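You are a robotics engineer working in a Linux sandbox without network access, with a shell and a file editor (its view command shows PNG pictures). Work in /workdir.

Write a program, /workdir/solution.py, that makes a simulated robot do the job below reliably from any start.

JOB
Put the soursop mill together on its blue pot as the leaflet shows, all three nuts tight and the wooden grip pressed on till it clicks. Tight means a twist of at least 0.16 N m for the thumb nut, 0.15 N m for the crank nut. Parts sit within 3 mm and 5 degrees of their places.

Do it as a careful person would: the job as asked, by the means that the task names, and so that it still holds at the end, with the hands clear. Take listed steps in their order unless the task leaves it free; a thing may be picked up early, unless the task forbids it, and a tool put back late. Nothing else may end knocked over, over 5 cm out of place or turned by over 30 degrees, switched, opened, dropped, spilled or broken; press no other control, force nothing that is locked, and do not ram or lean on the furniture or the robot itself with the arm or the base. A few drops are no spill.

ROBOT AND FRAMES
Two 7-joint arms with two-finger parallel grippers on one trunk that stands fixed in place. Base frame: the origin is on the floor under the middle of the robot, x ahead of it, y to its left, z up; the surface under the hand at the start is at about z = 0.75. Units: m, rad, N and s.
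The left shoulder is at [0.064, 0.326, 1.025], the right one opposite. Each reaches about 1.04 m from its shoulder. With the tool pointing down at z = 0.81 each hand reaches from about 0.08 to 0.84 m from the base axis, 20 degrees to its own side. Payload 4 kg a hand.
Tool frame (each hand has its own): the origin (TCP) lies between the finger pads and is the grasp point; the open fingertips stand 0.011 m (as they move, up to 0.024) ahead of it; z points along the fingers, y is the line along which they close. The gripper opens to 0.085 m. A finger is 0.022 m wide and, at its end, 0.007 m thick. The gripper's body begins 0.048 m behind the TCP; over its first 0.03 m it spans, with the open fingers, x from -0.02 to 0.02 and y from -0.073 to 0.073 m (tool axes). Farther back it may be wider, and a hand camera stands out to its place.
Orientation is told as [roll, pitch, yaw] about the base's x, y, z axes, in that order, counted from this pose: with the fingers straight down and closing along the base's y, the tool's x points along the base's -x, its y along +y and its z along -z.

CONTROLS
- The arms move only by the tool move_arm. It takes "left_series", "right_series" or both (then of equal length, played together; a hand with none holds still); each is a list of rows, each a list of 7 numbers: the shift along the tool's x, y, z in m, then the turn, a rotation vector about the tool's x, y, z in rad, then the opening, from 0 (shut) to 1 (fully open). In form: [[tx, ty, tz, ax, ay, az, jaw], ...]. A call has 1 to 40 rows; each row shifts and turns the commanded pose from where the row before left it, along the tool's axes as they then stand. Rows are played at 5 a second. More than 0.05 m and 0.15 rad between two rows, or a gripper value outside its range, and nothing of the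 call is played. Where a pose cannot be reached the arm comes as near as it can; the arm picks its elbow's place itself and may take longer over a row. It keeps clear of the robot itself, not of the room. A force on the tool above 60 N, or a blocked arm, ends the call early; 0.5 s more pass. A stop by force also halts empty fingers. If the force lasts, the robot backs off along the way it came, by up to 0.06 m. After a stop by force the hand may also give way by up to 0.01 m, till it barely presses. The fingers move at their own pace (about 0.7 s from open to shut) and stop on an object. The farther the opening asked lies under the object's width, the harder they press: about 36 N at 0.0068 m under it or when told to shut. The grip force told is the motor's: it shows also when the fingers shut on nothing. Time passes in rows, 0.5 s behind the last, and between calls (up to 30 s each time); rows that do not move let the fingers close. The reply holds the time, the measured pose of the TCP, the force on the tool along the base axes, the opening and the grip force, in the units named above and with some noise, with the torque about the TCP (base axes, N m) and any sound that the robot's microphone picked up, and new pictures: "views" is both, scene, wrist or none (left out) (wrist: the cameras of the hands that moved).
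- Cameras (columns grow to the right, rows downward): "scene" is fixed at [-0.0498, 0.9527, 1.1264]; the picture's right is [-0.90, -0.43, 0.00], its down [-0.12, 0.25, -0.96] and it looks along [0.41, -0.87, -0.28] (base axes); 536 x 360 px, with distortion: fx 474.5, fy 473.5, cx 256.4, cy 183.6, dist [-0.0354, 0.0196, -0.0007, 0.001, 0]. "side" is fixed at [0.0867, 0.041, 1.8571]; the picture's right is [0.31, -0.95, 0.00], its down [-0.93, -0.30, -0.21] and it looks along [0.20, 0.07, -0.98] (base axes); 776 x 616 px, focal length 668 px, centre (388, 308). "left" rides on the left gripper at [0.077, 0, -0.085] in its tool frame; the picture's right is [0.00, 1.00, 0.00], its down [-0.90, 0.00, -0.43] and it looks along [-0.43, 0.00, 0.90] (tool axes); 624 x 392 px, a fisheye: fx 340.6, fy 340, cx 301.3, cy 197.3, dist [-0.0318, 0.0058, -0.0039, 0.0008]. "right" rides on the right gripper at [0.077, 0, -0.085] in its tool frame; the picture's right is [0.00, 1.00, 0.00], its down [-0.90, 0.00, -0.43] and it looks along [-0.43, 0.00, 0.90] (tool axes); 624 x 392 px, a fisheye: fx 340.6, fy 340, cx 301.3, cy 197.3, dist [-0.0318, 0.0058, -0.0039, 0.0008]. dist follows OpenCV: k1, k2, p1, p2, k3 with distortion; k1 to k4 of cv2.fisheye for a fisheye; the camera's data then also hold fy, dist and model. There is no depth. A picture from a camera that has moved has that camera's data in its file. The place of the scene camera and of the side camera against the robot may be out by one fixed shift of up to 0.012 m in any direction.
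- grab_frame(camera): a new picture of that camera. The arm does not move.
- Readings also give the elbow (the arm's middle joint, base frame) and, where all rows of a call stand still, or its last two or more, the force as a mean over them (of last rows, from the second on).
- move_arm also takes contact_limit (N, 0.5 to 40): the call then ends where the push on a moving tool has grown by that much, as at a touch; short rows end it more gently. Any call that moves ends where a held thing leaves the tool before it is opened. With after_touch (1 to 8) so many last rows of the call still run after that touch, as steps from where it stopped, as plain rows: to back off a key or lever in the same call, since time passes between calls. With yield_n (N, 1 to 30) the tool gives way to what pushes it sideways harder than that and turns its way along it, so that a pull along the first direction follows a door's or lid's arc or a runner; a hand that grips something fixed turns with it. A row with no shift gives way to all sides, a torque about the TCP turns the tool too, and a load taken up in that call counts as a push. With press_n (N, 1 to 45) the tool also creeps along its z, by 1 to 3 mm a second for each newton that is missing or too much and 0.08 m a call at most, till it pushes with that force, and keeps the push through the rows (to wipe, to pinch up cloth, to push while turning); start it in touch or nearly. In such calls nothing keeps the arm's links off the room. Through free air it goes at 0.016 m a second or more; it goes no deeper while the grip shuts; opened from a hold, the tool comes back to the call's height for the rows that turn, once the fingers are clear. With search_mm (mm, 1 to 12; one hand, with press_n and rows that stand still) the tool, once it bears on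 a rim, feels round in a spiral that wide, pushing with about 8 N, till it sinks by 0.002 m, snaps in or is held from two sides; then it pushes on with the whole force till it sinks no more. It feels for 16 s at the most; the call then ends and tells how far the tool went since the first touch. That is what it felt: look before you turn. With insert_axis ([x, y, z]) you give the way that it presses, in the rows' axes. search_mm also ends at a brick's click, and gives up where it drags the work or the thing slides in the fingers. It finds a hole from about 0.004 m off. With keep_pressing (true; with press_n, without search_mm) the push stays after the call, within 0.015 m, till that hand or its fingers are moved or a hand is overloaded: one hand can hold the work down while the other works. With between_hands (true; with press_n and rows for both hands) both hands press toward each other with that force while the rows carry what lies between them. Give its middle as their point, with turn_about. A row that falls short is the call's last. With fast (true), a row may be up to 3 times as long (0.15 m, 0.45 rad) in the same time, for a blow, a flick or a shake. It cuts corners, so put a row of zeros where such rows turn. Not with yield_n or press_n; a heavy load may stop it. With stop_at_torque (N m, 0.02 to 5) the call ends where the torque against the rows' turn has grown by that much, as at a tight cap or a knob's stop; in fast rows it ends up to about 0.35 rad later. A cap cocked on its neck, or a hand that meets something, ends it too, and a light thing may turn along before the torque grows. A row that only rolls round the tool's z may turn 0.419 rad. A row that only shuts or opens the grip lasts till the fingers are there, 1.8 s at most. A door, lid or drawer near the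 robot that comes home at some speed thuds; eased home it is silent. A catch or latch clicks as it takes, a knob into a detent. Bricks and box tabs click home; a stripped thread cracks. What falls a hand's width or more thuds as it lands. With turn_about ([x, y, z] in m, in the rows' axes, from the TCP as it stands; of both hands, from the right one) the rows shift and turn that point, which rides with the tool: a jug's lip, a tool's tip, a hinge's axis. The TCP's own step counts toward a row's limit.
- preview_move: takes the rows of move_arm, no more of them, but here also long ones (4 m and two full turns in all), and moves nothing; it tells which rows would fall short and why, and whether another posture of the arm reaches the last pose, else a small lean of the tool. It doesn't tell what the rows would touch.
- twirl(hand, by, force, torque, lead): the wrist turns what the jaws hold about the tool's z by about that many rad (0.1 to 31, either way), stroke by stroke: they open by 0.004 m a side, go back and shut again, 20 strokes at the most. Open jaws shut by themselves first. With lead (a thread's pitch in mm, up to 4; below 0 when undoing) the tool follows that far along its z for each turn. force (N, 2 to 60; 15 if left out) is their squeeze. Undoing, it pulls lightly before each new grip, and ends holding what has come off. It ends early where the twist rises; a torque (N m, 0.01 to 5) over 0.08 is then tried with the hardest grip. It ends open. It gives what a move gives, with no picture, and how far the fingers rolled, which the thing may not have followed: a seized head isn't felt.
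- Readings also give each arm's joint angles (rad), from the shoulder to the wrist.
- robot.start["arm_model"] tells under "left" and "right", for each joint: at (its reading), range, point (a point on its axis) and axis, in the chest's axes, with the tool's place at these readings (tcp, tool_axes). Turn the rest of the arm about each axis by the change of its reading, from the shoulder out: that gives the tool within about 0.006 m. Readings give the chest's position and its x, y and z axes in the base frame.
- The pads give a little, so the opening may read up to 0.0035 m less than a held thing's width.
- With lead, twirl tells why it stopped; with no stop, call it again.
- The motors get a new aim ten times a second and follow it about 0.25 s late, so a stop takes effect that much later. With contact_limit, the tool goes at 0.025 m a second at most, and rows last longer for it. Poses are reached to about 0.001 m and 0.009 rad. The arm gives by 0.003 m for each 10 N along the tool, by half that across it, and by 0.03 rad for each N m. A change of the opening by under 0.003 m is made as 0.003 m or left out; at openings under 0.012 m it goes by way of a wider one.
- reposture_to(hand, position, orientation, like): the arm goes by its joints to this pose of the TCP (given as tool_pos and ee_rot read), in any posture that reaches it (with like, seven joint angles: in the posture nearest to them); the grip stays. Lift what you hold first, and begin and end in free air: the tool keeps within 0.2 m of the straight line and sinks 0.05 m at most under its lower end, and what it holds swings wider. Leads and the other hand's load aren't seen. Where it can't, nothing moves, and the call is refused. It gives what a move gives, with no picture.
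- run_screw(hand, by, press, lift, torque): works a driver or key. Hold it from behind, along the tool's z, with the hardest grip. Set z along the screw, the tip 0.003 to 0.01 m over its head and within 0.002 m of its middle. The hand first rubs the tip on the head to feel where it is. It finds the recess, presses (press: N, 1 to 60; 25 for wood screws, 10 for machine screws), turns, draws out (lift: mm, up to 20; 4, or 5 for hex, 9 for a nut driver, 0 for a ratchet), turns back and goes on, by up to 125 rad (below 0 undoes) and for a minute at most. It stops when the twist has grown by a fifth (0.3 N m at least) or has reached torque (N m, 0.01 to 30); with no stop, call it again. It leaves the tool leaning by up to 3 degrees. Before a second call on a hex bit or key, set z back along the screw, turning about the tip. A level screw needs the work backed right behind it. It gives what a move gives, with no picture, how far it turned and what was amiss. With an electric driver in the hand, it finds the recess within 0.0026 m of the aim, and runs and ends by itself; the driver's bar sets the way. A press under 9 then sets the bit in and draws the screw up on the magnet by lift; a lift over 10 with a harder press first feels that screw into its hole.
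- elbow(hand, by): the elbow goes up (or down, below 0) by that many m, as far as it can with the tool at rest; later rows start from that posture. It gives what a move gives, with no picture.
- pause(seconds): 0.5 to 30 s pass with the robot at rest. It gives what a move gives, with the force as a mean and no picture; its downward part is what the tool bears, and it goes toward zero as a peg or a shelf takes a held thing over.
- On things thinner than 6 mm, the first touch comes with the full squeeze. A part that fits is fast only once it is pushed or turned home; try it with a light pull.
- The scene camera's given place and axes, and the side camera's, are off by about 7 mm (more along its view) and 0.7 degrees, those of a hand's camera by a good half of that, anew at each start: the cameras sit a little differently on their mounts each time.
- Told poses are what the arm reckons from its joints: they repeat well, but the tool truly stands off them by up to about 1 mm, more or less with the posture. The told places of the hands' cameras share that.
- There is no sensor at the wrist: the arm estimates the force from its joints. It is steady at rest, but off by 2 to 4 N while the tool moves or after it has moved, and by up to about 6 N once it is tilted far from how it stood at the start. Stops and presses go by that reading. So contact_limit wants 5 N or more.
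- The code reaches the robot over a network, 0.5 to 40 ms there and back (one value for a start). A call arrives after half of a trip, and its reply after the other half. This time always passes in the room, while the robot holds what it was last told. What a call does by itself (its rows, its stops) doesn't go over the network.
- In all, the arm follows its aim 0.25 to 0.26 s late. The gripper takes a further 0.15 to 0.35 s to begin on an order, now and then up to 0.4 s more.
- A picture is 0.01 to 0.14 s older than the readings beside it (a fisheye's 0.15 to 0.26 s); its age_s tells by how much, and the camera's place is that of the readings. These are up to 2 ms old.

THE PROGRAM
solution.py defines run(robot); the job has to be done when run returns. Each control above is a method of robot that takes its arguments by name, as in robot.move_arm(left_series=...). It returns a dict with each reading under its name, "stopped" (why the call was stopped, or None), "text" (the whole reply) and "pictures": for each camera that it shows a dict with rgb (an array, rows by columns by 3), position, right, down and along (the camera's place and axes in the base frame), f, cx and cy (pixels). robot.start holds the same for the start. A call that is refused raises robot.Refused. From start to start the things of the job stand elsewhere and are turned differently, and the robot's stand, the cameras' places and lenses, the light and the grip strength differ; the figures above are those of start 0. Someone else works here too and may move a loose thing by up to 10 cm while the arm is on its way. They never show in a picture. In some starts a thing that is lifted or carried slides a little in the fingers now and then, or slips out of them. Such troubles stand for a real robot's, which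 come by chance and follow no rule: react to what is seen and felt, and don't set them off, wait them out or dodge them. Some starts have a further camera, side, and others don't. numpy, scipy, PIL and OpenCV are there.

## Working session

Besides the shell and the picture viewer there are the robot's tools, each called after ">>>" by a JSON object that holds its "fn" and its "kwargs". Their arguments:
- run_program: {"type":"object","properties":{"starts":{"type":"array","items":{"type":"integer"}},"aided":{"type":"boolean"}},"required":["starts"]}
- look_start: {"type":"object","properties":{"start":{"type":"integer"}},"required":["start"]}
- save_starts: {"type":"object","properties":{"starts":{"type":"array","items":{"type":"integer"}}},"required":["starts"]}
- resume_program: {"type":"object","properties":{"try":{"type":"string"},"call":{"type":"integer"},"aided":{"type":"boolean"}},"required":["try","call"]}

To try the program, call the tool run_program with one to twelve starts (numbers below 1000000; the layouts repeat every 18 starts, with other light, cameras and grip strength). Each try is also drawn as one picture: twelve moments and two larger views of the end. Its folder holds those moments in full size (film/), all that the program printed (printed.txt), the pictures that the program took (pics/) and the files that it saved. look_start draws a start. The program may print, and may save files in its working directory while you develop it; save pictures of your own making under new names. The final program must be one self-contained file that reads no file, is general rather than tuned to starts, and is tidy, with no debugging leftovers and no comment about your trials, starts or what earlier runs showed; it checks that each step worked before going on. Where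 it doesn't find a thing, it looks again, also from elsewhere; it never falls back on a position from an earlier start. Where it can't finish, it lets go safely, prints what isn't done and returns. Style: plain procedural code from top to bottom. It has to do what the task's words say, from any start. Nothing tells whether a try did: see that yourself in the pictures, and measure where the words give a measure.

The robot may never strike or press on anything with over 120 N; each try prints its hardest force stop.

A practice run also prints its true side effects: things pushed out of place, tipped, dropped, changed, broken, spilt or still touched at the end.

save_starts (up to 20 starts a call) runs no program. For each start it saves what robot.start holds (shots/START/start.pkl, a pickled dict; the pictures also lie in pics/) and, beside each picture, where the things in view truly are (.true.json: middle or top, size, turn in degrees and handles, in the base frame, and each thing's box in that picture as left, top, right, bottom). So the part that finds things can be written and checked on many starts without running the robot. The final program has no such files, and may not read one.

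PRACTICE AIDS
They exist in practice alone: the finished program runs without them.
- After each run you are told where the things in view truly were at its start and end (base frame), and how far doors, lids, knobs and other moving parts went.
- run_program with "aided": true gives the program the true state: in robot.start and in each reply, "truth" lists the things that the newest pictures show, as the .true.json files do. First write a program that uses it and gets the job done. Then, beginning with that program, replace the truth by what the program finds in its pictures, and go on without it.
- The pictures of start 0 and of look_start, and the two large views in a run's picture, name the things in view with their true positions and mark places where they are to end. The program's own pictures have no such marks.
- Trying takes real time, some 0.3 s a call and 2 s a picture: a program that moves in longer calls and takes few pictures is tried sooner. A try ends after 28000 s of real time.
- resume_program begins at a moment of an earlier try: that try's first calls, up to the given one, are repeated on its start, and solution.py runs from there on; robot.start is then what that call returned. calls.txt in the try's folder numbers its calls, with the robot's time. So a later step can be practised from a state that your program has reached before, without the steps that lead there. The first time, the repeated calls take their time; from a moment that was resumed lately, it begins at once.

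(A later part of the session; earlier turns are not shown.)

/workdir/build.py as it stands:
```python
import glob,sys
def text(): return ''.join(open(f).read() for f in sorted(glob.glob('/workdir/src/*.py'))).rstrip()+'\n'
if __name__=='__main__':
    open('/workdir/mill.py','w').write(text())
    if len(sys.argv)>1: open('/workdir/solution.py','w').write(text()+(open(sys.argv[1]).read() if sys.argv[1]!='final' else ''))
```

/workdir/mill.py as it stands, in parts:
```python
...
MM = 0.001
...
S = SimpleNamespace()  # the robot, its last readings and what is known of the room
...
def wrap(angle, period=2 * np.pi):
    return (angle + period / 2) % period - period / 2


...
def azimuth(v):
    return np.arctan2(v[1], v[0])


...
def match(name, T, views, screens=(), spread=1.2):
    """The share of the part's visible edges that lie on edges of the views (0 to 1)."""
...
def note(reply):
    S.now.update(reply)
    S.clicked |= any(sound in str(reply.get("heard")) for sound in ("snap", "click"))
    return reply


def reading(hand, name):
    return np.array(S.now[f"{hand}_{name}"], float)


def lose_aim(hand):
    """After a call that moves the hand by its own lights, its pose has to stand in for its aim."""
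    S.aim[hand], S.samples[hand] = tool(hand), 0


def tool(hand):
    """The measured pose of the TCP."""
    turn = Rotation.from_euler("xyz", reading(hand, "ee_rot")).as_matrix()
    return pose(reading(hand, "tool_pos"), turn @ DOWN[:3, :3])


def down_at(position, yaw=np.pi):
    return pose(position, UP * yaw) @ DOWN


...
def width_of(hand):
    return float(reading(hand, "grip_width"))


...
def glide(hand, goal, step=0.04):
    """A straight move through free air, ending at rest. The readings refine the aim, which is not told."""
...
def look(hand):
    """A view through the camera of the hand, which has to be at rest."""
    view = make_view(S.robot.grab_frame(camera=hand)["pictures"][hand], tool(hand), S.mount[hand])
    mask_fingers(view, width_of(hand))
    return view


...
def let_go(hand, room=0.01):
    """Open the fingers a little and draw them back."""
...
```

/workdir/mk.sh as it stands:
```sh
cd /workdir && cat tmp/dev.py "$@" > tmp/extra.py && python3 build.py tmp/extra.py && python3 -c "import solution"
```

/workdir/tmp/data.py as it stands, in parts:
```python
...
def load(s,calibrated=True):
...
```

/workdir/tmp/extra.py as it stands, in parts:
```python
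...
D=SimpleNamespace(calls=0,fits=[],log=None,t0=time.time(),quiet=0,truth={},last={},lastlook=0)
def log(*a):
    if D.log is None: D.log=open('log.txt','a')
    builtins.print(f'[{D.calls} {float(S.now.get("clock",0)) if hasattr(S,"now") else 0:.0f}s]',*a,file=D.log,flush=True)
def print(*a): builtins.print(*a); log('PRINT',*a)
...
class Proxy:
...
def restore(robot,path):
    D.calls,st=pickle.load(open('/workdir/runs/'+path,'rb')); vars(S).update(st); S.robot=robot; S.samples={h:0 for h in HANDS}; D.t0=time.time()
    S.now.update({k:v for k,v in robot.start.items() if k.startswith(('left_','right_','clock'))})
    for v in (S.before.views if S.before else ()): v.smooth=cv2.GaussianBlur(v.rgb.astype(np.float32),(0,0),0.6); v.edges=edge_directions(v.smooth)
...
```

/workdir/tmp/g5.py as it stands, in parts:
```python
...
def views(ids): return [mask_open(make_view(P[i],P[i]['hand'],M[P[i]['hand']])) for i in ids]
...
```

```bash
cd /workdir && for s in 49 46 57 45; do echo == $s; grep "twirl" runs/020_start$s/log.txt | tail -9 | cut -c1-420; done; for s in 45 49 50 51 52 57; do echo == 019 $s; grep "twirl" runs/019_start$s/log.txt | cut -c1-330; done
```

```text
== 49
[499 918s] twirl {'hand': 'right', 'lead': 1.0, 'by': 12, 'torque': 0.1} |  | fingers rolled: 12.008 / strokes: 6
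[503 979s] twirl {'hand': 'right', 'lead': 1.0, 'by': 2, 'torque': 0.1} |  | fingers rolled: 2.007 / strokes: 2
[507 990s] twirl {'hand': 'right', 'lead': 1.0, 'by': 2, 'torque': 0.1} |  | fingers rolled: 2.007 / strokes: 3
[511 1016s] twirl {'hand': 'right', 'lead': 1.0, 'by': 0.8, 'torque': 0.06} | the twist at the wrist rose to the torque asked for | fingers rolled: 0.332 / strokes: 2 / stopped: the twist at the wrist rose to the torque asked for
[515 1032s] twirl {'hand': 'right', 'lead': 1.0, 'by': 0.6, 'torque': 0.1, 'force': 40} |  | fingers rolled: 0.593 / strokes: 1
[519 1049s] twirl {'hand': 'right', 'lead': 1.0, 'by': 0.6, 'torque': 0.15, 'force': 40} |  | fingers rolled: 0.593 / strokes: 2
[523 1065s] twirl {'hand': 'right', 'lead': 1.0, 'by': 0.6, 'torque': 0.2, 'force': 40} |  | fingers rolled: 0.593 / strokes: 1
[527 1073s] twirl {'hand': 'right', 'lead': 1.0, 'by': 0.6, 'torque': 0.28, 'force': 40} |  | fingers rolled: 0.593 / strokes: 1
[531 1089s] twirl {'hand': 'right', 'lead': 1.0, 'by': 0.6, 'torque': 0.28, 'force': 40} |  | fingers rolled: 0.593 / strokes: 2
== 46
[714 1352s] twirl {'hand': 'right', 'lead': 1.0, 'by': 0.8, 'torque': 0.06} |  | stops so far: 1, the hardest at 60 N / fingers rolled: 0.803 / strokes: 1
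[718 1361s] twirl {'hand': 'right', 'lead': 1.0, 'by': 0.8, 'torque': 0.06} |  | stops so far: 1, the hardest at 60 N / fingers rolled: 0.803 / strokes: 1
[722 1377s] twirl {'hand': 'right', 'lead': 1.0, 'by': 0.8, 'torque': 0.06} |  | stops so far: 1, the hardest at 60 N / fingers rolled: 0.803 / strokes: 2
[726 1402s] twirl {'hand': 'right', 'lead': 1.0, 'by': 0.8, 'torque': 0.06} | the twist at the wrist rose to the torque asked for | stops so far: 1, the hardest at 60 N / fingers rolled: 0.436 / strokes: 2 / stopped: the twist at the wrist rose to the torque asked for
[730 1425s] twirl {'hand': 'right', 'lead': 1.0, 'by': 0.6, 'torque': 0.1, 'force': 40} | the twist at the wrist rose to the torque asked for | stops so far: 1, the hardest at 60 N / fingers rolled: 0.279 / strokes: 2 / stopped: the twist at the wrist rose to the torque asked for
[734 1448s] twirl {'hand': 'right', 'lead': 1.0, 'by': 0.6, 'torque': 0.15, 'force': 40} | the twist at the wrist rose to the torque asked for | stops so far: 1, the hardest at 60 N / fingers rolled: 0.035 / strokes: 2 / stopped: the twist at the wrist rose to the torque asked for
[738 1470s] twirl {'hand': 'right', 'lead': 1.0, 'by': 0.6, 'torque': 0.2, 'force': 40} | the twist at the wrist rose to the torque asked for | stops so far: 1, the hardest at 60 N / fingers rolled: 0.017 / strokes: 2 / stopped: the twist at the wrist rose to the torque asked for
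[742 1485s] twirl {'hand': 'right', 'lead': 1.0, 'by': 0.6, 'torque': 0.28, 'force': 40} | the twist at the wrist rose to the torque asked for | stops so far: 1, the hardest at 60 N / fingers rolled: 0.035 / strokes: 2 / stopped: the twist at the wrist rose to the torque asked for
[746 1499s] twirl {'hand': 'right', 'lead': 1.0, 'by': 0.6, 'torque': 0.28, 'force': 40} | the twist at the wrist rose to the torque asked for | stops so far: 1, the hardest at 60 N / fingers rolled: 0.192 / strokes: 2 / stopped: the twist at the wrist rose to the torque asked for
== 57
[568 1110s] twirl {'hand': 'right', 'lead': 1.0, 'by': 0.8, 'torque': 0.06} |  | fingers rolled: 0.803 / strokes: 1
[572 1126s] twirl {'hand': 'right', 'lead': 1.0, 'by': 0.8, 'torque': 0.06} |  | fingers rolled: 0.803 / strokes: 1
[576 1140s] twirl {'hand': 'right', 'lead': 1.0, 'by': 0.8, 'torque': 0.06} |  | fingers rolled: 0.803 / strokes: 1
[580 1156s] twirl {'hand': 'right', 'lead': 1.0, 'by': 0.8, 'torque': 0.06} | the twist at the wrist rose to the torque asked for | fingers rolled: 0.175 / strokes: 2 / stopped: the twist at the wrist rose to the torque asked for
[584 1177s] twirl {'hand': 'right', 'lead': 1.0, 'by': 0.6, 'torque': 0.1, 'force': 40} |  | fingers rolled: 0.593 / strokes: 2
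[588 1192s] twirl {'hand': 'right', 'lead': 1.0, 'by': 0.6, 'torque': 0.15, 'force': 40} |  | fingers rolled: 0.593 / strokes: 1
[592 1208s] twirl {'hand': 'right', 'lead': 1.0, 'by': 0.6, 'torque': 0.2, 'force': 40} |  | fingers rolled: 0.593 / strokes: 2
[596 1224s] twirl {'hand': 'right', 'lead': 1.0, 'by': 0.6, 'torque': 0.28, 'force': 40} |  | fingers rolled: 0.593 / strokes: 1
[600 1231s] twirl {'hand': 'right', 'lead': 1.0, 'by': 0.6, 'torque': 0.28, 'force': 40} |  | fingers rolled: 0.593 / strokes: 1
== 45
[627 1249s] twirl {'hand': 'right', 'lead': 1.0, 'by': 0.8, 'torque': 0.06} |  | fingers rolled: 0.803 / strokes: 1
[631 1265s] twirl {'hand': 'right', 'lead': 1.0, 'by': 0.8, 'torque': 0.06} |  | fingers rolled: 0.803 / strokes: 1
[635 1281s] twirl {'hand': 'right', 'lead': 1.0, 'by': 0.8, 'torque': 0.06} |  | fingers rolled: 0.803 / strokes: 1
[639 1297s] twirl {'hand': 'right', 'lead': 1.0, 'by': 0.8, 'torque': 0.06} | the twist at the wrist rose to the torque asked for | fingers rolled: 0.035 / strokes: 2 / stopped: the twist at the wrist rose to the torque asked for
[643 1318s] twirl {'hand': 'right', 'lead': 1.0, 'by': 0.6, 'torque': 0.1, 'force': 40} |  | fingers rolled: 0.593 / strokes: 1
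[647 1327s] twirl {'hand': 'right', 'lead': 1.0, 'by': 0.6, 'torque': 0.15, 'force': 40} |  | fingers rolled: 0.593 / strokes: 1
[651 1342s] twirl {'hand': 'right', 'lead': 1.0, 'by': 0.6, 'torque': 0.2, 'force': 40} |  | fingers rolled: 0.593 / strokes: 2
[655 1360s] twirl {'hand': 'right', 'lead': 1.0, 'by': 0.6, 'torque': 0.28, 'force': 40} |  | fingers rolled: 0.593 / strokes: 1
[659 1368s] twirl {'hand': 'right', 'lead': 1.0, 'by': 0.6, 'torque': 0.28, 'force': 40} |  | fingers rolled: 0.593 / strokes: 1
== 019 45
[495 826s] twirl {'hand': 'left', 'lead': 1.0, 'by': 15, 'torque': 0.1} |  | fingers rolled: 14.992 / strokes: 6
[498 890s] twirl {'hand': 'left', 'lead': 1.0, 'by': 15, 'torque': 0.1} |  | fingers rolled: 14.486 / strokes: 6
[501 954s] twirl {'hand': 'left', 'lead': 1.0, 'by': 15, 'torque': 0.1} | the twist at the wrist rose to the torque asked for | fingers rolled: 8.308 / strokes: 5 / stopped: the twist at the wrist rose to the torque asked for
[504 1008s] twirl {'hand': 'left', 'lead': 1.0, 'by': 1.0, 'force': 40, 'torque': 0.28} | the twist at the wrist rose to the torque asked for | fingers rolled: 0.628 / strokes: 2 / stopped: the twist at the wrist rose to the torque asked for
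[593 1164s] twirl {'hand': 'left', 'lead': 1.0, 'by': 15, 'torque': 0.1} |  | fingers rolled: 14.992 / strokes: 6
[596 1229s] twirl {'hand': 'left', 'lead': 1.0, 'by': 15, 'torque': 0.1} |  | fingers rolled: 14.835 / strokes: 6
[599 1293s] twirl {'hand': 'left', 'lead': 1.0, 'by': 15, 'torque': 0.1} | the twist at the wrist rose to the torque asked for | fingers rolled: 7.854 / strokes: 5 / stopped: the twist at the wrist rose to the torque asked for
[602 1346s] twirl {'hand': 'left', 'lead': 1.0, 'by': 1.0, 'force': 40, 'torque': 0.28} | the twist at the wrist rose to the torque asked for | fingers rolled: 0.506 / strokes: 2 / stopped: the twist at the wrist rose to the torque asked for
[716 1556s] twirl {'hand': 'right', 'lead': 1.0, 'by': 15, 'torque': 0.1} |  | fingers rolled: 14.992 / strokes: 6
[719 1623s] twirl {'hand': 'right', 'lead': 1.0, 'by': 15, 'torque': 0.1} |  | fingers rolled: 12.915 / strokes: 5
[722 1686s] twirl {'hand': 'right', 'lead': 1.0, 'by': 15, 'torque': 0.1} |  | fingers rolled: 11.519 / strokes: 6
[725 1756s] twirl {'hand': 'right', 'lead': 1.0, 'by': 15, 'torque': 0.1} | the twist at the wrist rose to the torque asked for | fingers rolled: 2.112 / strokes: 4 / stopped: the twist at the wrist rose to the torque asked for
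[728 1787s] twirl {'hand': 'right', 'lead': 1.0, 'by': 1.0, 'force': 40, 'torque': 0.28} | the twist at the wrist rose to the torque asked for | fingers rolled: 0.524 / strokes: 2 / stopped: the twist at the wrist rose to the torque asked for
== 019 49
[467 788s] twirl {'hand': 'left', 'lead': 1.0, 'by': 15, 'torque': 0.1} |  | fingers rolled: 14.992 / strokes: 6
[470 853s] twirl {'hand': 'left', 'lead': 1.0, 'by': 15, 'torque': 0.1} |  | fingers rolled: 14.486 / strokes: 6
[473 917s] twirl {'hand': 'left', 'lead': 1.0, 'by': 15, 'torque': 0.1} | the twist at the wrist rose to the torque asked for | fingers rolled: 8.133 / strokes: 5 / stopped: the twist at the wrist rose to the torque asked for
[476 971s] twirl {'hand': 'left', 'lead': 1.0, 'by': 1.0, 'force': 40, 'torque': 0.28} | the twist at the wrist rose to the torque asked for | fingers rolled: 0.506 / strokes: 2 / stopped: the twist at the wrist rose to the torque asked for
[533 1076s] twirl {'hand': 'left', 'lead': 1.0, 'by': 15, 'torque': 0.1} |  | fingers rolled: 14.992 / strokes: 6
[536 1140s] twirl {'hand': 'left', 'lead': 1.0, 'by': 15, 'torque': 0.1} |  | fingers rolled: 14.661 / strokes: 6
[539 1204s] twirl {'hand': 'left', 'lead': 1.0, 'by': 15, 'torque': 0.1} | the twist at the wrist rose to the torque asked for | fingers rolled: 7.854 / strokes: 5 / stopped: the twist at the wrist rose to the torque asked for
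[542 1258s] twirl {'hand': 'left', 'lead': 1.0, 'by': 1.0, 'force': 40, 'torque': 0.28} | the twist at the wrist rose to the torque asked for | fingers rolled: 0.349 / strokes: 2 / stopped: the twist at the wrist rose to the torque asked for
[654 1463s] twirl {'hand': 'right', 'lead': 1.0, 'by': 15, 'torque': 0.1} |  | fingers rolled: 14.835 / strokes: 6
[657 1527s] twirl {'hand': 'right', 'lead': 1.0, 'by': 15, 'torque': 0.1} |  | fingers rolled: 14.992 / strokes: 6
[660 1600s] twirl {'hand': 'right', 'lead': 1.0, 'by': 15, 'torque': 0.1} |  | fingers rolled: 11.17 / strokes: 6
[663 1664s] twirl {'hand': 'right', 'lead': 1.0, 'by': 15, 'torque': 0.1} | the twist at the wrist rose to the torque asked for | fingers rolled: 0.035 / strokes: 2 / stopped: the twist at the wrist rose to the torque asked for
[666 1687s] twirl {'hand': 'right', 'lead': 1.0, 'by': 1.0, 'force': 40, 'torque': 0.28} | the twist at the wrist rose to the torque asked for | fingers rolled: 0.454 / strokes: 2 / stopped: the twist at the wrist rose to the torque asked for
== 019 50
[594 929s] twirl {'hand': 'left', 'lead': 1.0, 'by': 15, 'torque': 0.1} |  | fingers rolled: 14.992 / strokes: 6
[597 994s] twirl {'hand': 'left', 'lead': 1.0, 'by': 15, 'torque': 0.1} |  | fingers rolled: 14.486 / strokes: 6
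[600 1058s] twirl {'hand': 'left', 'lead': 1.0, 'by': 15, 'torque': 0.1} | the twist at the wrist rose to the torque asked for | fingers rolled: 7.854 / strokes: 5 / stopped: the twist at the wrist rose to the torque asked for
[603 1112s] twirl {'hand': 'left', 'lead': 1.0, 'by': 1.0, 'force': 40, 'torque': 0.28} | the twist at the wrist rose to the torque asked for | fingers rolled: 0.192 / strokes: 2 / stopped: the twist at the wrist rose to the torque asked for
[688 1254s] twirl {'hand': 'left', 'lead': 1.0, 'by': 15, 'torque': 0.1} |  | fingers rolled: 14.992 / strokes: 6
[691 1318s] twirl {'hand': 'left', 'lead': 1.0, 'by': 15, 'torque': 0.1} |  | fingers rolled: 13.788 / strokes: 5
[694 1380s] twirl {'hand': 'left', 'lead': 1.0, 'by': 15, 'torque': 0.1} | the twist at the wrist rose to the torque asked for | fingers rolled: 8.744 / strokes: 5 / stopped: the twist at the wrist rose to the torque asked for
[697 1434s] twirl {'hand': 'left', 'lead': 1.0, 'by': 1.0, 'force': 40, 'torque': 0.28} | the twist at the wrist rose to the torque asked for | fingers rolled: 0.367 / strokes: 2 / stopped: the twist at the wrist rose to the torque asked for
[813 1637s] twirl {'hand': 'right', 'lead': 1.0, 'by': 15, 'torque': 0.1} |  | fingers rolled: 14.992 / strokes: 6
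[816 1702s] twirl {'hand': 'right', 'lead': 1.0, 'by': 15, 'torque': 0.1} |  | fingers rolled: 12.566 / strokes: 5
[819 1764s] twirl {'hand': 'right', 'lead': 1.0, 'by': 15, 'torque': 0.1} |  | fingers rolled: 11.519 / strokes: 6
[822 1832s] twirl {'hand': 'right', 'lead': 1.0, 'by': 15, 'torque': 0.1} | the twist at the wrist rose to the torque asked for | fingers rolled: 1.972 / strokes: 4 / stopped: the twist at the wrist rose to the torque asked for
[825 1862s] twirl {'hand': 'right', 'lead': 1.0, 'by': 1.0, 'force': 40, 'torque': 0.28} | the twist at the wrist rose to the torque asked for | fingers rolled: 0.785 / strokes: 2 / stopped: the twist at the wrist rose to the torque asked for
== 019 51
[679 1120s] twirl {'hand': 'left', 'lead': 1.0, 'by': 15, 'torque': 0.1} |  | fingers rolled: 14.992 / strokes: 6
[682 1185s] twirl {'hand': 'left', 'lead': 1.0, 'by': 15, 'torque': 0.1} |  | fingers rolled: 13.614 / strokes: 5
[685 1247s] twirl {'hand': 'left', 'lead': 1.0, 'by': 15, 'torque': 0.1} | the twist at the wrist rose to the torque asked for | fingers rolled: 8.744 / strokes: 5 / stopped: the twist at the wrist rose to the torque asked for
[688 1303s] twirl {'hand': 'left', 'lead': 1.0, 'by': 1.0, 'force': 40, 'torque': 0.28} |  | fingers rolled: 0.995 / strokes: 1
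[691 1312s] twirl {'hand': 'left', 'lead': 1.0, 'by': 1.0, 'force': 40, 'torque': 0.28} | the twist at the wrist rose to the torque asked for | fingers rolled: 0.367 / strokes: 2 / stopped: the twist at the wrist rose to the torque asked for
[745 1412s] twirl {'hand': 'left', 'lead': 1.0, 'by': 15, 'torque': 0.1} |  | fingers rolled: 14.992 / strokes: 6
[748 1475s] twirl {'hand': 'left', 'lead': 1.0, 'by': 15, 'torque': 0.1} |  | fingers rolled: 13.963 / strokes: 5
[751 1539s] twirl {'hand': 'left', 'lead': 1.0, 'by': 15, 'torque': 0.1} | the twist at the wrist rose to the torque asked for | fingers rolled: 8.308 / strokes: 5 / stopped: the twist at the wrist rose to the torque asked for
[754 1592s] twirl {'hand': 'left', 'lead': 1.0, 'by': 1.0, 'force': 40, 'torque': 0.28} |  | fingers rolled: 0.995 / strokes: 2
[757 1610s] twirl {'hand': 'left', 'lead': 1.0, 'by': 1.0, 'force': 40, 'torque': 0.28} | the twist at the wrist rose to the torque asked for | fingers rolled: 0.017 / strokes: 2 / stopped: the twist at the wrist rose to the torque asked for
[869 1810s] twirl {'hand': 'right', 'lead': 1.0, 'by': 15, 'torque': 0.1} |  | fingers rolled: 14.992 / strokes: 6
[872 1875s] twirl {'hand': 'right', 'lead': 1.0, 'by': 15, 'torque': 0.1} |  | fingers rolled: 12.741 / strokes: 5
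[875 1937s] twirl {'hand': 'right', 'lead': 1.0, 'by': 15, 'torque': 0.1} |  | fingers rolled: 11.519 / strokes: 6
[878 2006s] twirl {'hand': 'right', 'lead': 1.0, 'by': 15, 'torque': 0.1} | the twist at the wrist rose to the torque asked for | fingers rolled: 2.042 / strokes: 4 / stopped: the twist at the wrist rose to the torque asked for
[881 2035s] twirl {'hand': 'right', 'lead': 1.0, 'by': 1.0, 'force': 40, 'torque': 0.28} | the twist at the wrist rose to the torque asked for | fingers rolled: 0.681 / strokes: 2 / stopped: the twist at the wrist rose to the torque asked for
== 019 52
[463 779s] twirl {'hand': 'left', 'lead': 1.0, 'by': 15, 'torque': 0.1} |  | fingers rolled: 14.992 / strokes: 6
[466 842s] twirl {'hand': 'left', 'lead': 1.0, 'by': 15, 'torque': 0.1} |  | fingers rolled: 13.614 / strokes: 5
[469 904s] twirl {'hand': 'left', 'lead': 1.0, 'by': 15, 'torque': 0.1} | the twist at the wrist rose to the torque asked for | fingers rolled: 8.762 / strokes: 5 / stopped: the twist at the wrist rose to the torque asked for
[472 960s] twirl {'hand': 'left', 'lead': 1.0, 'by': 1.0, 'force': 40, 'torque': 0.28} | the twist at the wrist rose to the torque asked for | fingers rolled: 0.035 / strokes: 2 / stopped: the twist at the wrist rose to the torque asked for
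[563 1117s] twirl {'hand': 'left', 'lead': 1.0, 'by': 15, 'torque': 0.1} |  | fingers rolled: 14.992 / strokes: 6
[566 1182s] twirl {'hand': 'left', 'lead': 1.0, 'by': 15, 'torque': 0.1} |  | fingers rolled: 13.788 / strokes: 5
[569 1245s] twirl {'hand': 'left', 'lead': 1.0, 'by': 15, 'torque': 0.1} | the twist at the wrist rose to the torque asked for | fingers rolled: 8.762 / strokes: 5 / stopped: the twist at the wrist rose to the torque asked for
[572 1300s] twirl {'hand': 'left', 'lead': 1.0, 'by': 1.0, 'force': 40, 'torque': 0.28} | the twist at the wrist rose to the torque asked for | fingers rolled: 0.192 / strokes: 2 / stopped: the twist at the wrist rose to the torque asked for
[808 1746s] twirl {'hand': 'right', 'lead': 1.0, 'by': 15, 'torque': 0.1} |  | fingers rolled: 14.992 / strokes: 6
[811 1809s] twirl {'hand': 'right', 'lead': 1.0, 'by': 15, 'torque': 0.1} |  | fingers rolled: 12.566 / strokes: 5
[814 1871s] twirl {'hand': 'right', 'lead': 1.0, 'by': 15, 'torque': 0.1} |  | fingers rolled: 11.973 / strokes: 6
[817 1942s] twirl {'hand': 'right', 'lead': 1.0, 'by': 15, 'torque': 0.1} | the twist at the wrist rose to the torque asked for | fingers rolled: 1.972 / strokes: 3 / stopped: the twist at the wrist rose to the torque asked for
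[820 1971s] twirl {'hand': 'right', 'lead': 1.0, 'by': 1.0, 'force': 40, 'torque': 0.28} | the twist at the wrist rose to the torque asked for | fingers rolled: 0.803 / strokes: 2 / stopped: the twist at the wrist rose to the torque asked for
== 019 57
[509 849s] twirl {'hand': 'left', 'lead': 1.0, 'by': 15, 'torque': 0.1} |  | fingers rolled: 14.992 / strokes: 6
[512 913s] twirl {'hand': 'left', 'lead': 1.0, 'by': 15, 'torque': 0.1} |  | fingers rolled: 13.963 / strokes: 5
[515 977s] twirl {'hand': 'left', 'lead': 1.0, 'by': 15, 'torque': 0.1} | the twist at the wrist rose to the torque asked for | fingers rolled: 8.57 / strokes: 5 / stopped: the twist at the wrist rose to the torque asked for
[518 1031s] twirl {'hand': 'left', 'lead': 1.0, 'by': 1.0, 'force': 40, 'torque': 0.28} | the twist at the wrist rose to the torque asked for | fingers rolled: 0.681 / strokes: 2 / stopped: the twist at the wrist rose to the torque asked for
[575 1131s] twirl {'hand': 'left', 'lead': 1.0, 'by': 15, 'torque': 0.1} |  | fingers rolled: 14.992 / strokes: 6
[578 1195s] twirl {'hand': 'left', 'lead': 1.0, 'by': 15, 'torque': 0.1} |  | fingers rolled: 14.312 / strokes: 6
[581 1259s] twirl {'hand': 'left', 'lead': 1.0, 'by': 15, 'torque': 0.1} | the twist at the wrist rose to the torque asked for | fingers rolled: 8.308 / strokes: 5 / stopped: the twist at the wrist rose to the torque asked for
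[584 1313s] twirl {'hand': 'left', 'lead': 1.0, 'by': 1.0, 'force': 40, 'torque': 0.28} | the twist at the wrist rose to the torque asked for | fingers rolled: 0.367 / strokes: 2 / stopped: the twist at the wrist rose to the torque asked for
[730 1574s] twirl {'hand': 'right', 'lead': 1.0, 'by': 15, 'torque': 0.1} |  | fingers rolled: 14.835 / strokes: 6
[733 1636s] twirl {'hand': 'right', 'lead': 1.0, 'by': 15, 'torque': 0.1} |  | fingers rolled: 12.566 / strokes: 5
[736 1700s] twirl {'hand': 'right', 'lead': 1.0, 'by': 15, 'torque': 0.1} |  | fingers rolled: 11.973 / strokes: 6
[739 1770s] twirl {'hand': 'right', 'lead': 1.0, 'by': 15, 'torque': 0.1} | the twist at the wrist rose to the torque asked for | fingers rolled: 1.92 / strokes: 4 / stopped: the twist at the wrist rose to the torque asked for
[742 1798s] twirl {'hand': 'right', 'lead': 1.0, 'by': 1.0, 'force': 40, 'torque': 0.28} | the twist at the wrist rose to the torque asked for | fingers rolled: 0.785 / strokes: 2 / stopped: the twist at the wrist rose to the torque asked for
```

```bash
cd /workdir && for s in 49 57; do grep "CHECKPOINT near" runs/020_start$s/log.txt; grep -c REFUSED runs/020_start$s/log.txt; done; sed -n '557,562p' runs/020_start57/calls.txt | cut -c1-200; sed -n '508,513p' runs/020_start49/calls.txt | cut -c1-200; for r in 018_start36 018_start38 018_start39 018_start40 018_start41; do echo $r; grep "twirl {'hand': 'right'" runs/$r/log.txt | sed 's/the twist at the wrist rose to//g; s/.*lead.: 1.0,//' | cut -c1-130; done; grep -n twirl runs/020_start57/trace.txt | tail -8 | cut -c1-200; cat tmp/ty.py
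```

```text
[510 1016s] CHECKPOINT near real 1227 cpu 115 rss 262
0
[559 1087s] CHECKPOINT near real 1296 cpu 115 rss 275
0
557 1086.2 s move_arm
558 1087.2 s pause
559 1087.2 s grab_frame
560 1093.3 s twirl
561 1094.0 s move_arm
562 1095.0 s pause
508 1015.5 s move_arm
509 1016.5 s pause
510 1016.5 s grab_frame
511 1030.5 s twirl
512 1031.4 s move_arm
513 1032.4 s pause
018_start36
 'torque': 0.1} |  | fingers rolled: 14.661 / strokes: 6
 'torque': 0.1} |  | fingers rolled: 12.566 / strokes: 5
 'torque': 0.1} |  the torque asked for | fingers rolled: 10.577 / strokes: 6 / stopped:  the torque asked for
 'torque': 0.28} |  | fingers rolled: 0.401 / strokes: 1
 'torque': 0.28} |  | fingers rolled: 0.401 / strokes: 1
 'torque': 0.28} |  the torque asked for | fingers rolled: 0.017 / strokes: 2 / stopped:  the torque asked for
018_start38
 'torque': 0.1} |  | fingers rolled: 14.835 / strokes: 6
 'torque': 0.1} |  | fingers rolled: 12.566 / strokes: 5
 'torque': 0.1} |  the torque asked for | fingers rolled: 10.018 / strokes: 6 / stopped:  the torque asked for
 'torque': 0.28} |  the torque asked for | fingers rolled: 0.227 / strokes: 2 / stopped:  the torque asked for
018_start39
 'torque': 0.1} |  | fingers rolled: 14.661 / strokes: 6
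 'torque': 0.1} |  | fingers rolled: 12.566 / strokes: 5
 'torque': 0.1} |  the torque asked for | fingers rolled: 11.903 / strokes: 6 / stopped:  the torque asked for
 'torque': 0.28} |  | fingers rolled: 0.401 / strokes: 1
 'torque': 0.28} |  | fingers rolled: 0.401 / strokes: 1
 'torque': 0.28} |  | fingers rolled: 0.401 / strokes: 1
 'torque': 0.28} |  | fingers rolled: 0.401 / strokes: 1
 'torque': 0.28} |  | fingers rolled: 0.401 / strokes: 1
 'torque': 0.28} |  | fingers rolled: 0.401 / strokes: 1
 'torque': 0.28} |  | fingers rolled: 0.401 / strokes: 1
 'torque': 0.28} |  | fingers rolled: 0.401 / strokes: 1
 'torque': 0.28} |  | fingers rolled: 0.401 / strokes: 1
 'torque': 0.1} |  the torque asked for | fingers rolled: 4.154 / strokes: 4 / stopped:  the torque asked for
 'torque': 0.28} |  | fingers rolled: 0.401 / strokes: 1
 'torque': 0.28} |  | fingers rolled: 0.401 / strokes: 1
 'torque': 0.28} |  | fingers rolled: 0.401 / strokes: 1
 'torque': 0.28} |  the torque asked for | fingers rolled: 0.227 / strokes: 2 / stopped:  the torque asked for
018_start40
 'torque': 0.1} |  | fingers rolled: 14.992 / strokes: 6
 'torque': 0.1} |  | fingers rolled: 12.741 / strokes: 5
 'torque': 0.1} |  the torque asked for | fingers rolled: 11.449 / strokes: 6 / stopped:  the torque asked for
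 'torque': 0.28} |  | fingers rolled: 0.401 / strokes: 1
 'torque': 0.28} |  | fingers rolled: 0.401 / strokes: 1
 'torque': 0.28} |  | fingers rolled: 0.401 / strokes: 1
 'torque': 0.28} |  | fingers rolled: 0.401 / strokes: 1
 'torque': 0.28} |  | fingers rolled: 0.401 / strokes: 1
 'torque': 0.28} |  | fingers rolled: 0.401 / strokes: 1
 'torque': 0.28} |  | fingers rolled: 0.401 / strokes: 1
 'torque': 0.28} |  | fingers rolled: 0.401 / strokes: 1
 'torque': 0.28} |  | fingers rolled: 0.401 / strokes: 1
018_start41
 'torque': 0.1} |  | fingers rolled: 14.661 / strokes: 6
 'torque': 0.1} |  | fingers rolled: 12.566 / strokes: 5
 'torque': 0.1} |  the torque asked for | fingers rolled: 10.263 / strokes: 6 / stopped:  the torque asked for
 'torque': 0.28} |  the torque asked for | fingers rolled: 0.227 / strokes: 2 / stopped:  the torque asked for
442:572 1138.5 twirl right 0 [501.2  86.6 930.8] [-0.4   0.   66.12] F[-0.6  0.5  1.5] T[ 0.17 -0.07  0.04] w43.3  
445:576 1153.9 twirl right 0 [501.5  87.4 931. ] [ 0.17  0.   65.32] F[0.6 0.2 0.7] T[0.26 0.2  0.19] w44.1  
448:580 1175.2 twirl right 0 [501.3  87.8 931.3] [  0.23  -0.06 100.78] F[-0.3  1.   0.6] T[-0.13  0.04  0.08] w45.2  the twist at the wrist rose to the torqu
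451:584 1190.7 twirl right 0 [501.4  87.8 931.4] [-0.11 -0.4  61.48] F[-1.1 -0.9  1.4] T[ 0.25 -0.18  0.03] w44.1  
454:588 1206.0 twirl right 0 [500.7  87.9 931. ] [ 0.17 -0.11 82.1 ] F[ 0.  -0.2 -1. ] T[0.39 0.04 0.1 ] w44.1  
457:592 1222.2 twirl right 0 [500.4  88.3 930.7] [ -0.17   0.   108.75] F[0.1 0.3 0.4] T[0.12 0.11 0.08] w44.9  
460:596 1229.7 twirl right 0 [500.3  88.1 930.7] [ 0.    0.   74.37] F[0.3 0.4 0.1] T[0.08 0.08 0.22] w44.9  
463:600 1244.9 twirl right 0 [500.3  88.1 930.8] [ 0.34 -0.11 85.08] F[0.  0.7 0.5] T[0.13 0.25 0.12] w44.9  
# yaw history of mill parts: ty.py RUN from [to]
import sys,glob,pickle,numpy as np
def stream(f):
    with open(f,'rb') as h:
        while True:
            try: yield pickle.load(h)
            except EOFError: return
run=glob.glob('/workdir/runs/'+sys.argv[1]+'*')[0]; last=None
for r in stream(run+'/views.pkl'):
    if r['id'][1]<int(sys.argv[2]) or (len(sys.argv)>3 and r['id'][1]>int(sys.argv[3])): continue
    s=' '.join(f"{t['name'].split()[-1]}:{t['yaw']:.0f}/t{t['tilt']}/{np.round(np.array(t['centre'])*1000,1).tolist()}" for t in r['truth'] or [] if t['centre'][2]>0.83 and t['name'].split()[-1] in('hopper','rotor','arm','grip') or t['name']=='crank nut' and t['centre'][2]>0.83)
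    if s!=last: print(r['id'][1],s); last=s
```

```bash
cd /workdir && for r in 018_start36 018_start38 018_start39 018_start40 018_start41 019_start49 019_start57; do echo $r; a=$(grep "twirl {'hand': 'right'" runs/$r/log.txt | head -1 | sed 's/^\[\([0-9]*\).*/\1/'); python3 tmp/ty.py $r $((a-25)) | cut -c1-260 | head -6; done
```

```text
018_start36
904 hopper:-123/t0/[480.0, 114.0, 841.0] rotor:-122/t1/[480.0, 115.0, 861.0] arm:58/t7/[496.0, 140.0, 902.0]
917 hopper:-123/t0/[480.0, 114.0, 841.0] rotor:-122/t1/[480.0, 115.0, 861.0] arm:58/t7/[496.0, 140.0, 902.0] nut:88/t0/[481.0, 116.0, 940.0]
957 hopper:-123/t0/[477.0, 113.0, 841.0] rotor:-133/t3/[477.0, 114.0, 861.0] arm:53/t3/[495.0, 138.0, 904.0] nut:53/t3/[478.0, 116.0, 911.0]
999 hopper:-123/t0/[477.0, 113.0, 841.0] rotor:-133/t3/[477.0, 114.0, 861.0] arm:53/t3/[495.0, 138.0, 904.0] nut:53/t3/[478.0, 116.0, 911.0] grip:28/t2/[512.0, 160.0, 961.0]
1014 hopper:-123/t0/[477.0, 113.0, 841.0] rotor:-132/t3/[477.0, 114.0, 861.0] arm:55/t3/[495.0, 139.0, 904.0] nut:54/t3/[479.0, 116.0, 911.0] grip:27/t3/[512.0, 162.0, 920.0]
1028 hopper:-123/t0/[477.0, 113.0, 841.0] rotor:-134/t3/[477.0, 114.0, 861.0] arm:53/t3/[495.0, 139.0, 904.0] nut:53/t3/[478.0, 117.0, 911.0] grip:26/t3/[512.0, 162.0, 920.0]
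018_start38
679 hopper:54/t0/[588.0, 36.0, 841.0] rotor:53/t0/[588.0, 36.0, 861.0] arm:53/t6/[605.0, 60.0, 903.0]
692 hopper:54/t0/[588.0, 36.0, 841.0] rotor:53/t0/[588.0, 36.0, 861.0] arm:53/t6/[605.0, 60.0, 903.0] nut:-127/t0/[589.0, 37.0, 940.0]
726 hopper:53/t0/[587.0, 36.0, 841.0] rotor:46/t2/[587.0, 37.0, 861.0] arm:50/t2/[606.0, 59.0, 904.0] nut:-157/t2/[588.0, 38.0, 911.0]
018_start39
672 hopper:-143/t0/[500.0, 86.0, 841.0] rotor:-142/t1/[500.0, 87.0, 861.0] arm:38/t3/[523.0, 105.0, 904.0]
685 hopper:-143/t0/[500.0, 86.0, 841.0] rotor:-142/t1/[500.0, 87.0, 861.0] arm:38/t3/[523.0, 105.0, 904.0] nut:-142/t0/[502.0, 87.0, 940.0]
744 hopper:-143/t0/[498.0, 86.0, 841.0] rotor:109/t1/[498.0, 86.0, 861.0] arm:-57/t1/[513.0, 62.0, 904.0] nut:-74/t1/[498.0, 86.0, 911.0]
1128 hopper:-143/t0/[498.0, 87.0, 841.0] rotor:-122/t2/[498.0, 87.0, 861.0] arm:72/t2/[507.0, 116.0, 904.0] nut:-14/t2/[498.0, 89.0, 911.0]
018_start40
732 hopper:-132/t0/[491.0, 30.0, 841.0] rotor:48/t0/[491.0, 31.0, 861.0] arm:48/t3/[511.0, 52.0, 904.0]
745 hopper:-132/t0/[491.0, 30.0, 841.0] rotor:48/t0/[491.0, 31.0, 861.0] arm:48/t3/[511.0, 52.0, 904.0] nut:47/t0/[491.0, 31.0, 940.0]
804 hopper:-132/t0/[489.0, 31.0, 841.0] rotor:33/t2/[488.0, 31.0, 861.0] arm:44/t2/[510.0, 51.0, 904.0] nut:132/t2/[490.0, 32.0, 911.0]
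018_start41
792 hopper:59/t0/[539.0, 139.0, 841.0] rotor:-121/t0/[539.0, 139.0, 861.0] arm:59/t6/[555.0, 164.0, 903.0]
798 hopper:59/t0/[539.0, 139.0, 841.0] rotor:-121/t0/[539.0, 139.0, 861.0] arm:59/t6/[555.0, 164.0, 903.0] nut:-121/t0/[540.0, 139.0, 942.0]
836 hopper:59/t0/[539.0, 139.0, 841.0] rotor:-127/t2/[539.0, 140.0, 861.0] arm:58/t2/[555.0, 165.0, 904.0] nut:-144/t2/[540.0, 141.0, 911.0]
876 hopper:59/t0/[539.0, 139.0, 841.0] rotor:-127/t2/[539.0, 140.0, 861.0] arm:58/t2/[555.0, 165.0, 904.0] nut:-144/t2/[540.0, 141.0, 911.0] grip:-158/t0/[570.0, 188.0, 960.0]
891 hopper:59/t0/[538.0, 138.0, 841.0] rotor:-126/t2/[538.0, 138.0, 861.0] arm:58/t3/[554.0, 164.0, 904.0] nut:-144/t2/[540.0, 140.0, 911.0] grip:-158/t3/[570.0, 188.0, 921.0]
905 hopper:59/t0/[538.0, 138.0, 841.0] rotor:-127/t2/[538.0, 139.0, 861.0] arm:58/t3/[554.0, 164.0, 904.0] nut:-144/t2/[540.0, 140.0, 911.0] grip:-158/t3/[569.0, 188.0, 921.0]
019_start49
632 hopper:-105/t0/[407.0, 134.0, 841.0] rotor:78/t1/[407.0, 134.0, 861.0] arm:78/t7/[414.0, 163.0, 902.0]
643 hopper:-105/t0/[407.0, 134.0, 841.0] rotor:78/t1/[407.0, 134.0, 861.0] arm:78/t7/[414.0, 163.0, 902.0] nut:-177/t0/[408.0, 135.0, 941.0]
669 hopper:-105/t0/[404.0, 134.0, 841.0] rotor:59/t1/[403.0, 135.0, 861.0] arm:73/t1/[412.0, 162.0, 904.0] nut:-52/t1/[403.0, 136.0, 911.0]
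674 hopper:-105/t0/[404.0, 135.0, 841.0] rotor:68/t1/[405.0, 135.0, 861.0] arm:76/t1/[412.0, 162.0, 904.0] nut:-42/t1/[406.0, 135.0, 910.0]
688 hopper:-105/t0/[404.0, 135.0, 841.0] rotor:64/t1/[404.0, 135.0, 861.0] arm:77/t1/[411.0, 163.0, 904.0] nut:-41/t1/[404.0, 136.0, 911.0]
730 hopper:-105/t0/[404.0, 135.0, 841.0] rotor:64/t1/[404.0, 135.0, 861.0] arm:77/t1/[411.0, 163.0, 904.0] nut:-41/t1/[404.0, 136.0, 911.0] grip:142/t0/[417.0, 190.0, 960.0]
019_start57
706 hopper:-117/t0/[501.0, 85.0, 841.0] rotor:75/t1/[502.0, 85.0, 861.0] arm:75/t4/[510.0, 114.0, 904.0]
719 hopper:-117/t0/[501.0, 85.0, 841.0] rotor:75/t1/[502.0, 85.0, 861.0] arm:75/t4/[510.0, 114.0, 904.0] nut:-135/t0/[504.0, 87.0, 940.0]
745 hopper:-117/t0/[498.0, 86.0, 841.0] rotor:57/t2/[499.0, 87.0, 861.0] arm:71/t2/[509.0, 114.0, 904.0] nut:-12/t2/[500.0, 88.0, 911.0]
750 hopper:-117/t0/[499.0, 86.0, 841.0] rotor:66/t2/[500.0, 86.0, 861.0] arm:74/t2/[509.0, 114.0, 904.0] nut:0/t2/[501.0, 88.0, 911.0]
764 hopper:-117/t0/[499.0, 86.0, 841.0] rotor:62/t2/[499.0, 87.0, 861.0] arm:74/t2/[508.0, 115.0, 904.0] nut:0/t2/[500.0, 88.0, 911.0]
803 hopper:-117/t0/[499.0, 86.0, 841.0] rotor:62/t2/[499.0, 87.0, 861.0] arm:74/t2/[508.0, 115.0, 904.0] nut:0/t2/[500.0, 88.0, 911.0] grip:-154/t0/[515.0, 141.0, 960.0]
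```

```bash
cd /workdir
cat > tmp/x5.py <<'E'
def state(tag,h='right'):
    look(h); t={x['name']:x for x in D.truth}
    g=lambda n:t.get(n,{'yaw':np.nan,'tilt':np.nan,'centre':[0,0,0]})
    r,a,n,hp=g('red paddle rotor'),g('crank arm'),g('crank nut'),g('mill hopper')
    c=lambda x:(np.array(x['centre'])*1000).round().astype(int).tolist()
    log('STATE',tag,f"hop {hp['yaw']:.0f}{c(hp)[:2]} rotor {r['yaw']:.0f}/t{r['tilt']} crank {a['yaw']:.0f}/t{a['tilt']}/z{c(a)[2]} off {wrap(a['yaw']-r['yaw'],90):.0f} nut-rotor {(n['yaw']-r['yaw'])%360:.0f} {c(n)} FL",reading('left','wrist_force'))
def tw(**k):
    hand='right'; height=tool(hand)[2,3]
    reply=note(S.robot.twirl(hand=hand,lead=1.0,**k)); lose_aim(hand); S.opening[hand]=width_of(hand)
    glide(hand,down_at([*tool(hand)[:2,3],height-reply['fingers rolled']/(2*np.pi)*MM],azimuth(-tool(hand)[:3,0])))
    state(f"{k} rolled {np.degrees(reply['fingers rolled']):.0f} {(reply['stopped'] or '')[:30]}"); return reply['stopped']
E
cat > tmp/x6.py <<'E'
def run(robot):
    restore(Proxy(robot),'020_start49/cp_near.pkl'); state('start')
    tw(by=15,torque=0.1)
    for tq in (0.2,0.2,0.28,0.28): tw(by=1.0,torque=tq,force=40)
    let_go('left',0.016); state('freed')
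E
sh mk.sh tmp/x5.py tmp/x6.py
```

```text
(no output)
```

>>> {"fn": "resume_program", "kwargs": {"try": "020_start49", "call": 510, "aided": true}}

```text
start 49: the program ran to its end; ended at 1115 s after 26 calls; force stops 0; side effects: none; picture: runs/021_start49/film.png
truly, at the start (base frame, m): enamel catch pot middle [0.405, 0.134, 0.785], turned -16.0 degrees; mill hopper middle [0.53, 0.505, 0.799], turned 175.0 degrees; sieve disc middle [0.353, 0.37, 0.768], turned -87.0 degrees; red paddle rotor middle [0.489, -0.227, 0.809], turned 5.0 degrees; coil spring middle [0.465, -0.356, 0.761], turned 50.0 degrees; brass bush middle [0.532, -0.101, 0.763], turned -175.0 degrees; bridge bar middle [0.321, -0.191, 0.771], turned -87.0 degrees; crank arm middle [0.572, -0.046, 0.773], turned 63.0 degrees; thumb nut middle [0.298, 0.456, 0.766], turned 77.0 degrees; thumb nut middle [0.376, 0.53, 0.766], turned -162.0 degrees; crank nut middle [0.557, -0.147, 0.767], turned -178.0 degrees; wooden crank grip middle [0.371, -0.177, 0.771], turned -66.0 degrees; soursop mill parts board middle [0.431, -0.185, 0.764], turned -87.0 degrees; soursop mill leaflet middle [0.72, 0.091, 0.883], turned -90.0 degrees; soursop mill parts board middle [0.445, 0.435, 0.754], turned -87.0 degrees
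truly, at the end (base frame, m): enamel catch pot middle [0.406, 0.133, 0.785], turned -16.0 degrees; mill hopper middle [0.405, 0.132, 0.841], turned -104.0 degrees; sieve disc middle [0.405, 0.131, 0.814], turned -82.0 degrees; red paddle rotor middle [0.405, 0.134, 0.861], turned 77.0 degrees; coil spring middle [0.405, 0.134, 0.845], turned 41.0 degrees; brass bush middle [0.405, 0.134, 0.861], turned 180.0 degrees; bridge bar middle [0.405, 0.133, 0.869], turned 76.0 degrees; crank arm middle [0.411, 0.163, 0.904], turned 79.0 degrees; thumb nut middle [0.298, 0.456, 0.766], turned 77.0 degrees; thumb nut middle [0.376, 0.53, 0.766], turned -162.0 degrees; crank nut middle [0.405, 0.137, 0.911], turned -179.0 degrees; wooden crank grip middle [0.376, -0.174, 0.771], turned 12.0 degrees; soursop mill parts board middle [0.445, 0.435, 0.754], turned -87.0 degrees; soursop mill leaflet middle [0.72, 0.091, 0.883], turned -90.0 degrees; soursop mill parts board middle [0.431, -0.185, 0.764], turned -87.0 degrees
```

```bash
cd /workdir; grep STATE runs/021_start49/log.txt | cut -c1-260
```

```text
[511 1016s] STATE start hop -104[405, 133] rotor 78/t3 crank 80/t5/z903 off 2 nut-rotor 324 [406, 136, 912] FL [-2.6 -1.8  1.3]
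[515 1052s] STATE {'by': 15, 'torque': 0.1} rolled 207 the twist at the wrist rose to hop -104[405, 133] rotor 78/t4 crank 80/t4/z904 off 2 nut-rotor 113 [406, 137, 911] FL [-1.9 -1.3  4.8]
[519 1067s] STATE {'by': 1.0, 'torque': 0.2, 'force': 40} rolled 11 the twist at the wrist rose to hop -104[405, 133] rotor 77/t4 crank 79/t4/z904 off 2 nut-rotor 105 [406, 137, 911] FL [-1.1 -2.2  3.8]
[523 1081s] STATE {'by': 1.0, 'torque': 0.2, 'force': 40} rolled 2 the twist at the wrist rose to hop -104[405, 132] rotor 77/t4 crank 79/t4/z904 off 2 nut-rotor 104 [406, 137, 911] FL [-1.7 -2.5  3.8]
[527 1096s] STATE {'by': 1.0, 'torque': 0.28, 'force': 40} rolled 1 the twist at the wrist rose to hop -104[405, 132] rotor 77/t4 crank 79/t4/z904 off 2 nut-rotor 104 [405, 137, 911] FL [ 0.6 -4.3  4. ]
[531 1110s] STATE {'by': 1.0, 'torque': 0.28, 'force': 40} rolled 1 the twist at the wrist rose to hop -104[405, 132] rotor 77/t4 crank 79/t4/z904 off 2 nut-rotor 104 [405, 137, 911] FL [-0.1 -2.8  3.5]
[536 1115s] STATE freed hop -104[405, 132] rotor 77/t3 crank 79/t3/z904 off 2 nut-rotor 104 [405, 137, 911] FL [-2.5 -3.3  0.5]
```

```bash
cd /workdir && cat > tmp/tn.py <<'E'
import sys,glob,pickle,re,numpy as np
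def stream(f):
    with open(f,'rb') as h:
        while True:
            try: yield pickle.load(h)
            except EOFError: return
for run in sorted(glob.glob('/workdir/runs/'+sys.argv[1]+'*')):
    L=[(int(re.match(r'\[(\d+)',l).group(1)),l) for l in open(run+'/log.txt') if '] twirl' in l]
    groups=[]
    for c,l in L:
        if groups and c-groups[-1][-1][0]<6: groups[-1].append((c,l))
        else: groups.append([(c,l)])
    if not groups: continue
    V=[(r['id'][1],r['truth']) for r in stream(run+'/views.pkl')]
    for g in groups:
        hand='left' if "'left'" in g[0][1] else 'right'
        before=[v for v in V if v[0]<g[0][0]][-1]; after=[v for v in V if v[0]>g[-1][0]][:3]
        if not after: continue
        def get(tr,name,near=None):
            c=[t for t in tr or [] if t['name']==name and t['centre'][2]>0.83]
            if near is not None: c=[t for t in c if np.hypot(*(np.array(t['centre'])-near)[:2])<0.02]
            return max(c,key=lambda t:t['centre'][2]) if c else None
        nm='thumb nut' if get(before[1],'crank nut') is None else 'crank nut'; par='mill hopper' if nm=='thumb nut' else 'red paddle rotor'
        n0,p0=get(before[1],nm),get(before[1],par)
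        if not n0 or not p0: continue
        for a in after:
            n1,p1=get(a[1],nm,n0['centre']),get(a[1],par)
            if n1 and p1:
                d=((n0['yaw']-p0['yaw'])-(n1['yaw']-p1['yaw'])+180)%360-180
                rolled=[float(re.search(r'rolled: ([-\d.]+)',l).group(1)) for c,l in g]
                print(run.split('/')[-1],nm,f'turned 2160{d:+.0f}',f'rolled 2160{np.degrees(sum(rolled[:3]))-2160:+.0f} then',np.degrees(rolled[3:]).round(),'hop',p1['yaw']-p0['yaw']); break
E
python3 tmp/tn.py 019; python3 tmp/tn.py 018
```

```text
019_start45 thumb nut turned 2160+15 rolled 2160+5 then [36.] hop -4.0
019_start45 thumb nut turned 2160+14 rolled 2160-1 then [29.] hop -2.0
019_start45 crank nut turned 2160-145 rolled 2160+99 then [121.  30.] hop -20.0
019_start49 thumb nut turned 2160+12 rolled 2160-5 then [29.] hop -1.0
019_start49 thumb nut turned 2160+15 rolled 2160-11 then [20.] hop -1.0
019_start49 crank nut turned 2160-144 rolled 2160+189 then [ 2. 26.] hop -19.0
019_start50 thumb nut turned 2160+12 rolled 2160-21 then [11.] hop -2.0
019_start50 thumb nut turned 2160+13 rolled 2160-10 then [21.] hop -1.0
019_start50 crank nut turned 2160-144 rolled 2160+79 then [113.  45.] hop -16.0
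019_start51 thumb nut turned 2160+14 rolled 2160-20 then [57. 21.] hop -7.0
019_start51 thumb nut turned 2160+14 rolled 2160-25 then [57.  1.] hop -5.0
019_start51 crank nut turned 2160-144 rolled 2160+89 then [117.  39.] hop -20.0
019_start52 thumb nut turned 2160+13 rolled 2160-19 then [2.] hop -1.0
019_start52 thumb nut turned 2160+19 rolled 2160-9 then [11.] hop -5.0
019_start52 crank nut turned 2160-142 rolled 2160+105 then [113.  46.] hop -20.0
019_start53 thumb nut turned 2160+17 rolled 2160-19 then [1.] hop -5.0
019_start57 thumb nut turned 2160+13 rolled 2160-10 then [39.] hop -3.0
019_start57 thumb nut turned 2160+15 rolled 2160-5 then [21.] hop -2.0
019_start57 crank nut turned 2160-141 rolled 2160+96 then [110.  45.] hop -18.0
018_start36 thumb nut turned 2160+11 rolled 2160-25 then [23.  8.] hop 0.0
018_start36 thumb nut turned 2160+13 rolled 2160-21 then [23.  1.] hop -2.0
018_start36 crank nut turned 2160+24 rolled 2160+6 then [23. 23.  1.] hop -11.0
018_start38 thumb nut turned 2160+12 rolled 2160-19 then [23.  8.] hop -3.0
018_start38 thumb nut turned 2160+13 rolled 2160+1 then [23.  8.] hop -2.0
018_start38 crank nut turned 2160+23 rolled 2160-16 then [13.] hop -7.0
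018_start39 thumb nut turned 2160+10 rolled 2160-0 then [23.  9.] hop -2.0
018_start39 thumb nut turned 2160+15 rolled 2160-21 then [23. 13.] hop -7.0
018_start39 crank nut turned 2160-177 rolled 2160+82 then [23. 23. 23. 23. 23. 23. 23. 23. 23.] hop 251.0
018_start39 crank nut turned 2160+69 rolled 2160-1876 then [23. 13.] hop -231.0
018_start40 thumb nut turned 2160+14 rolled 2160+1 then [8.] hop -2.0
018_start40 thumb nut turned 2160+18 rolled 2160+5 then [1.] hop -4.0
018_start40 crank nut turned 2160-100 rolled 2160+85 then [23. 23. 23. 23. 23. 23. 23. 23. 23.] hop -15.0
018_start41 thumb nut turned 2160+15 rolled 2160-9 then [8.] hop -4.0
018_start41 thumb nut turned 2160+15 rolled 2160-4 then [1.] hop -3.0
018_start41 crank nut turned 2160+17 rolled 2160-12 then [13.] hop -6.0
```

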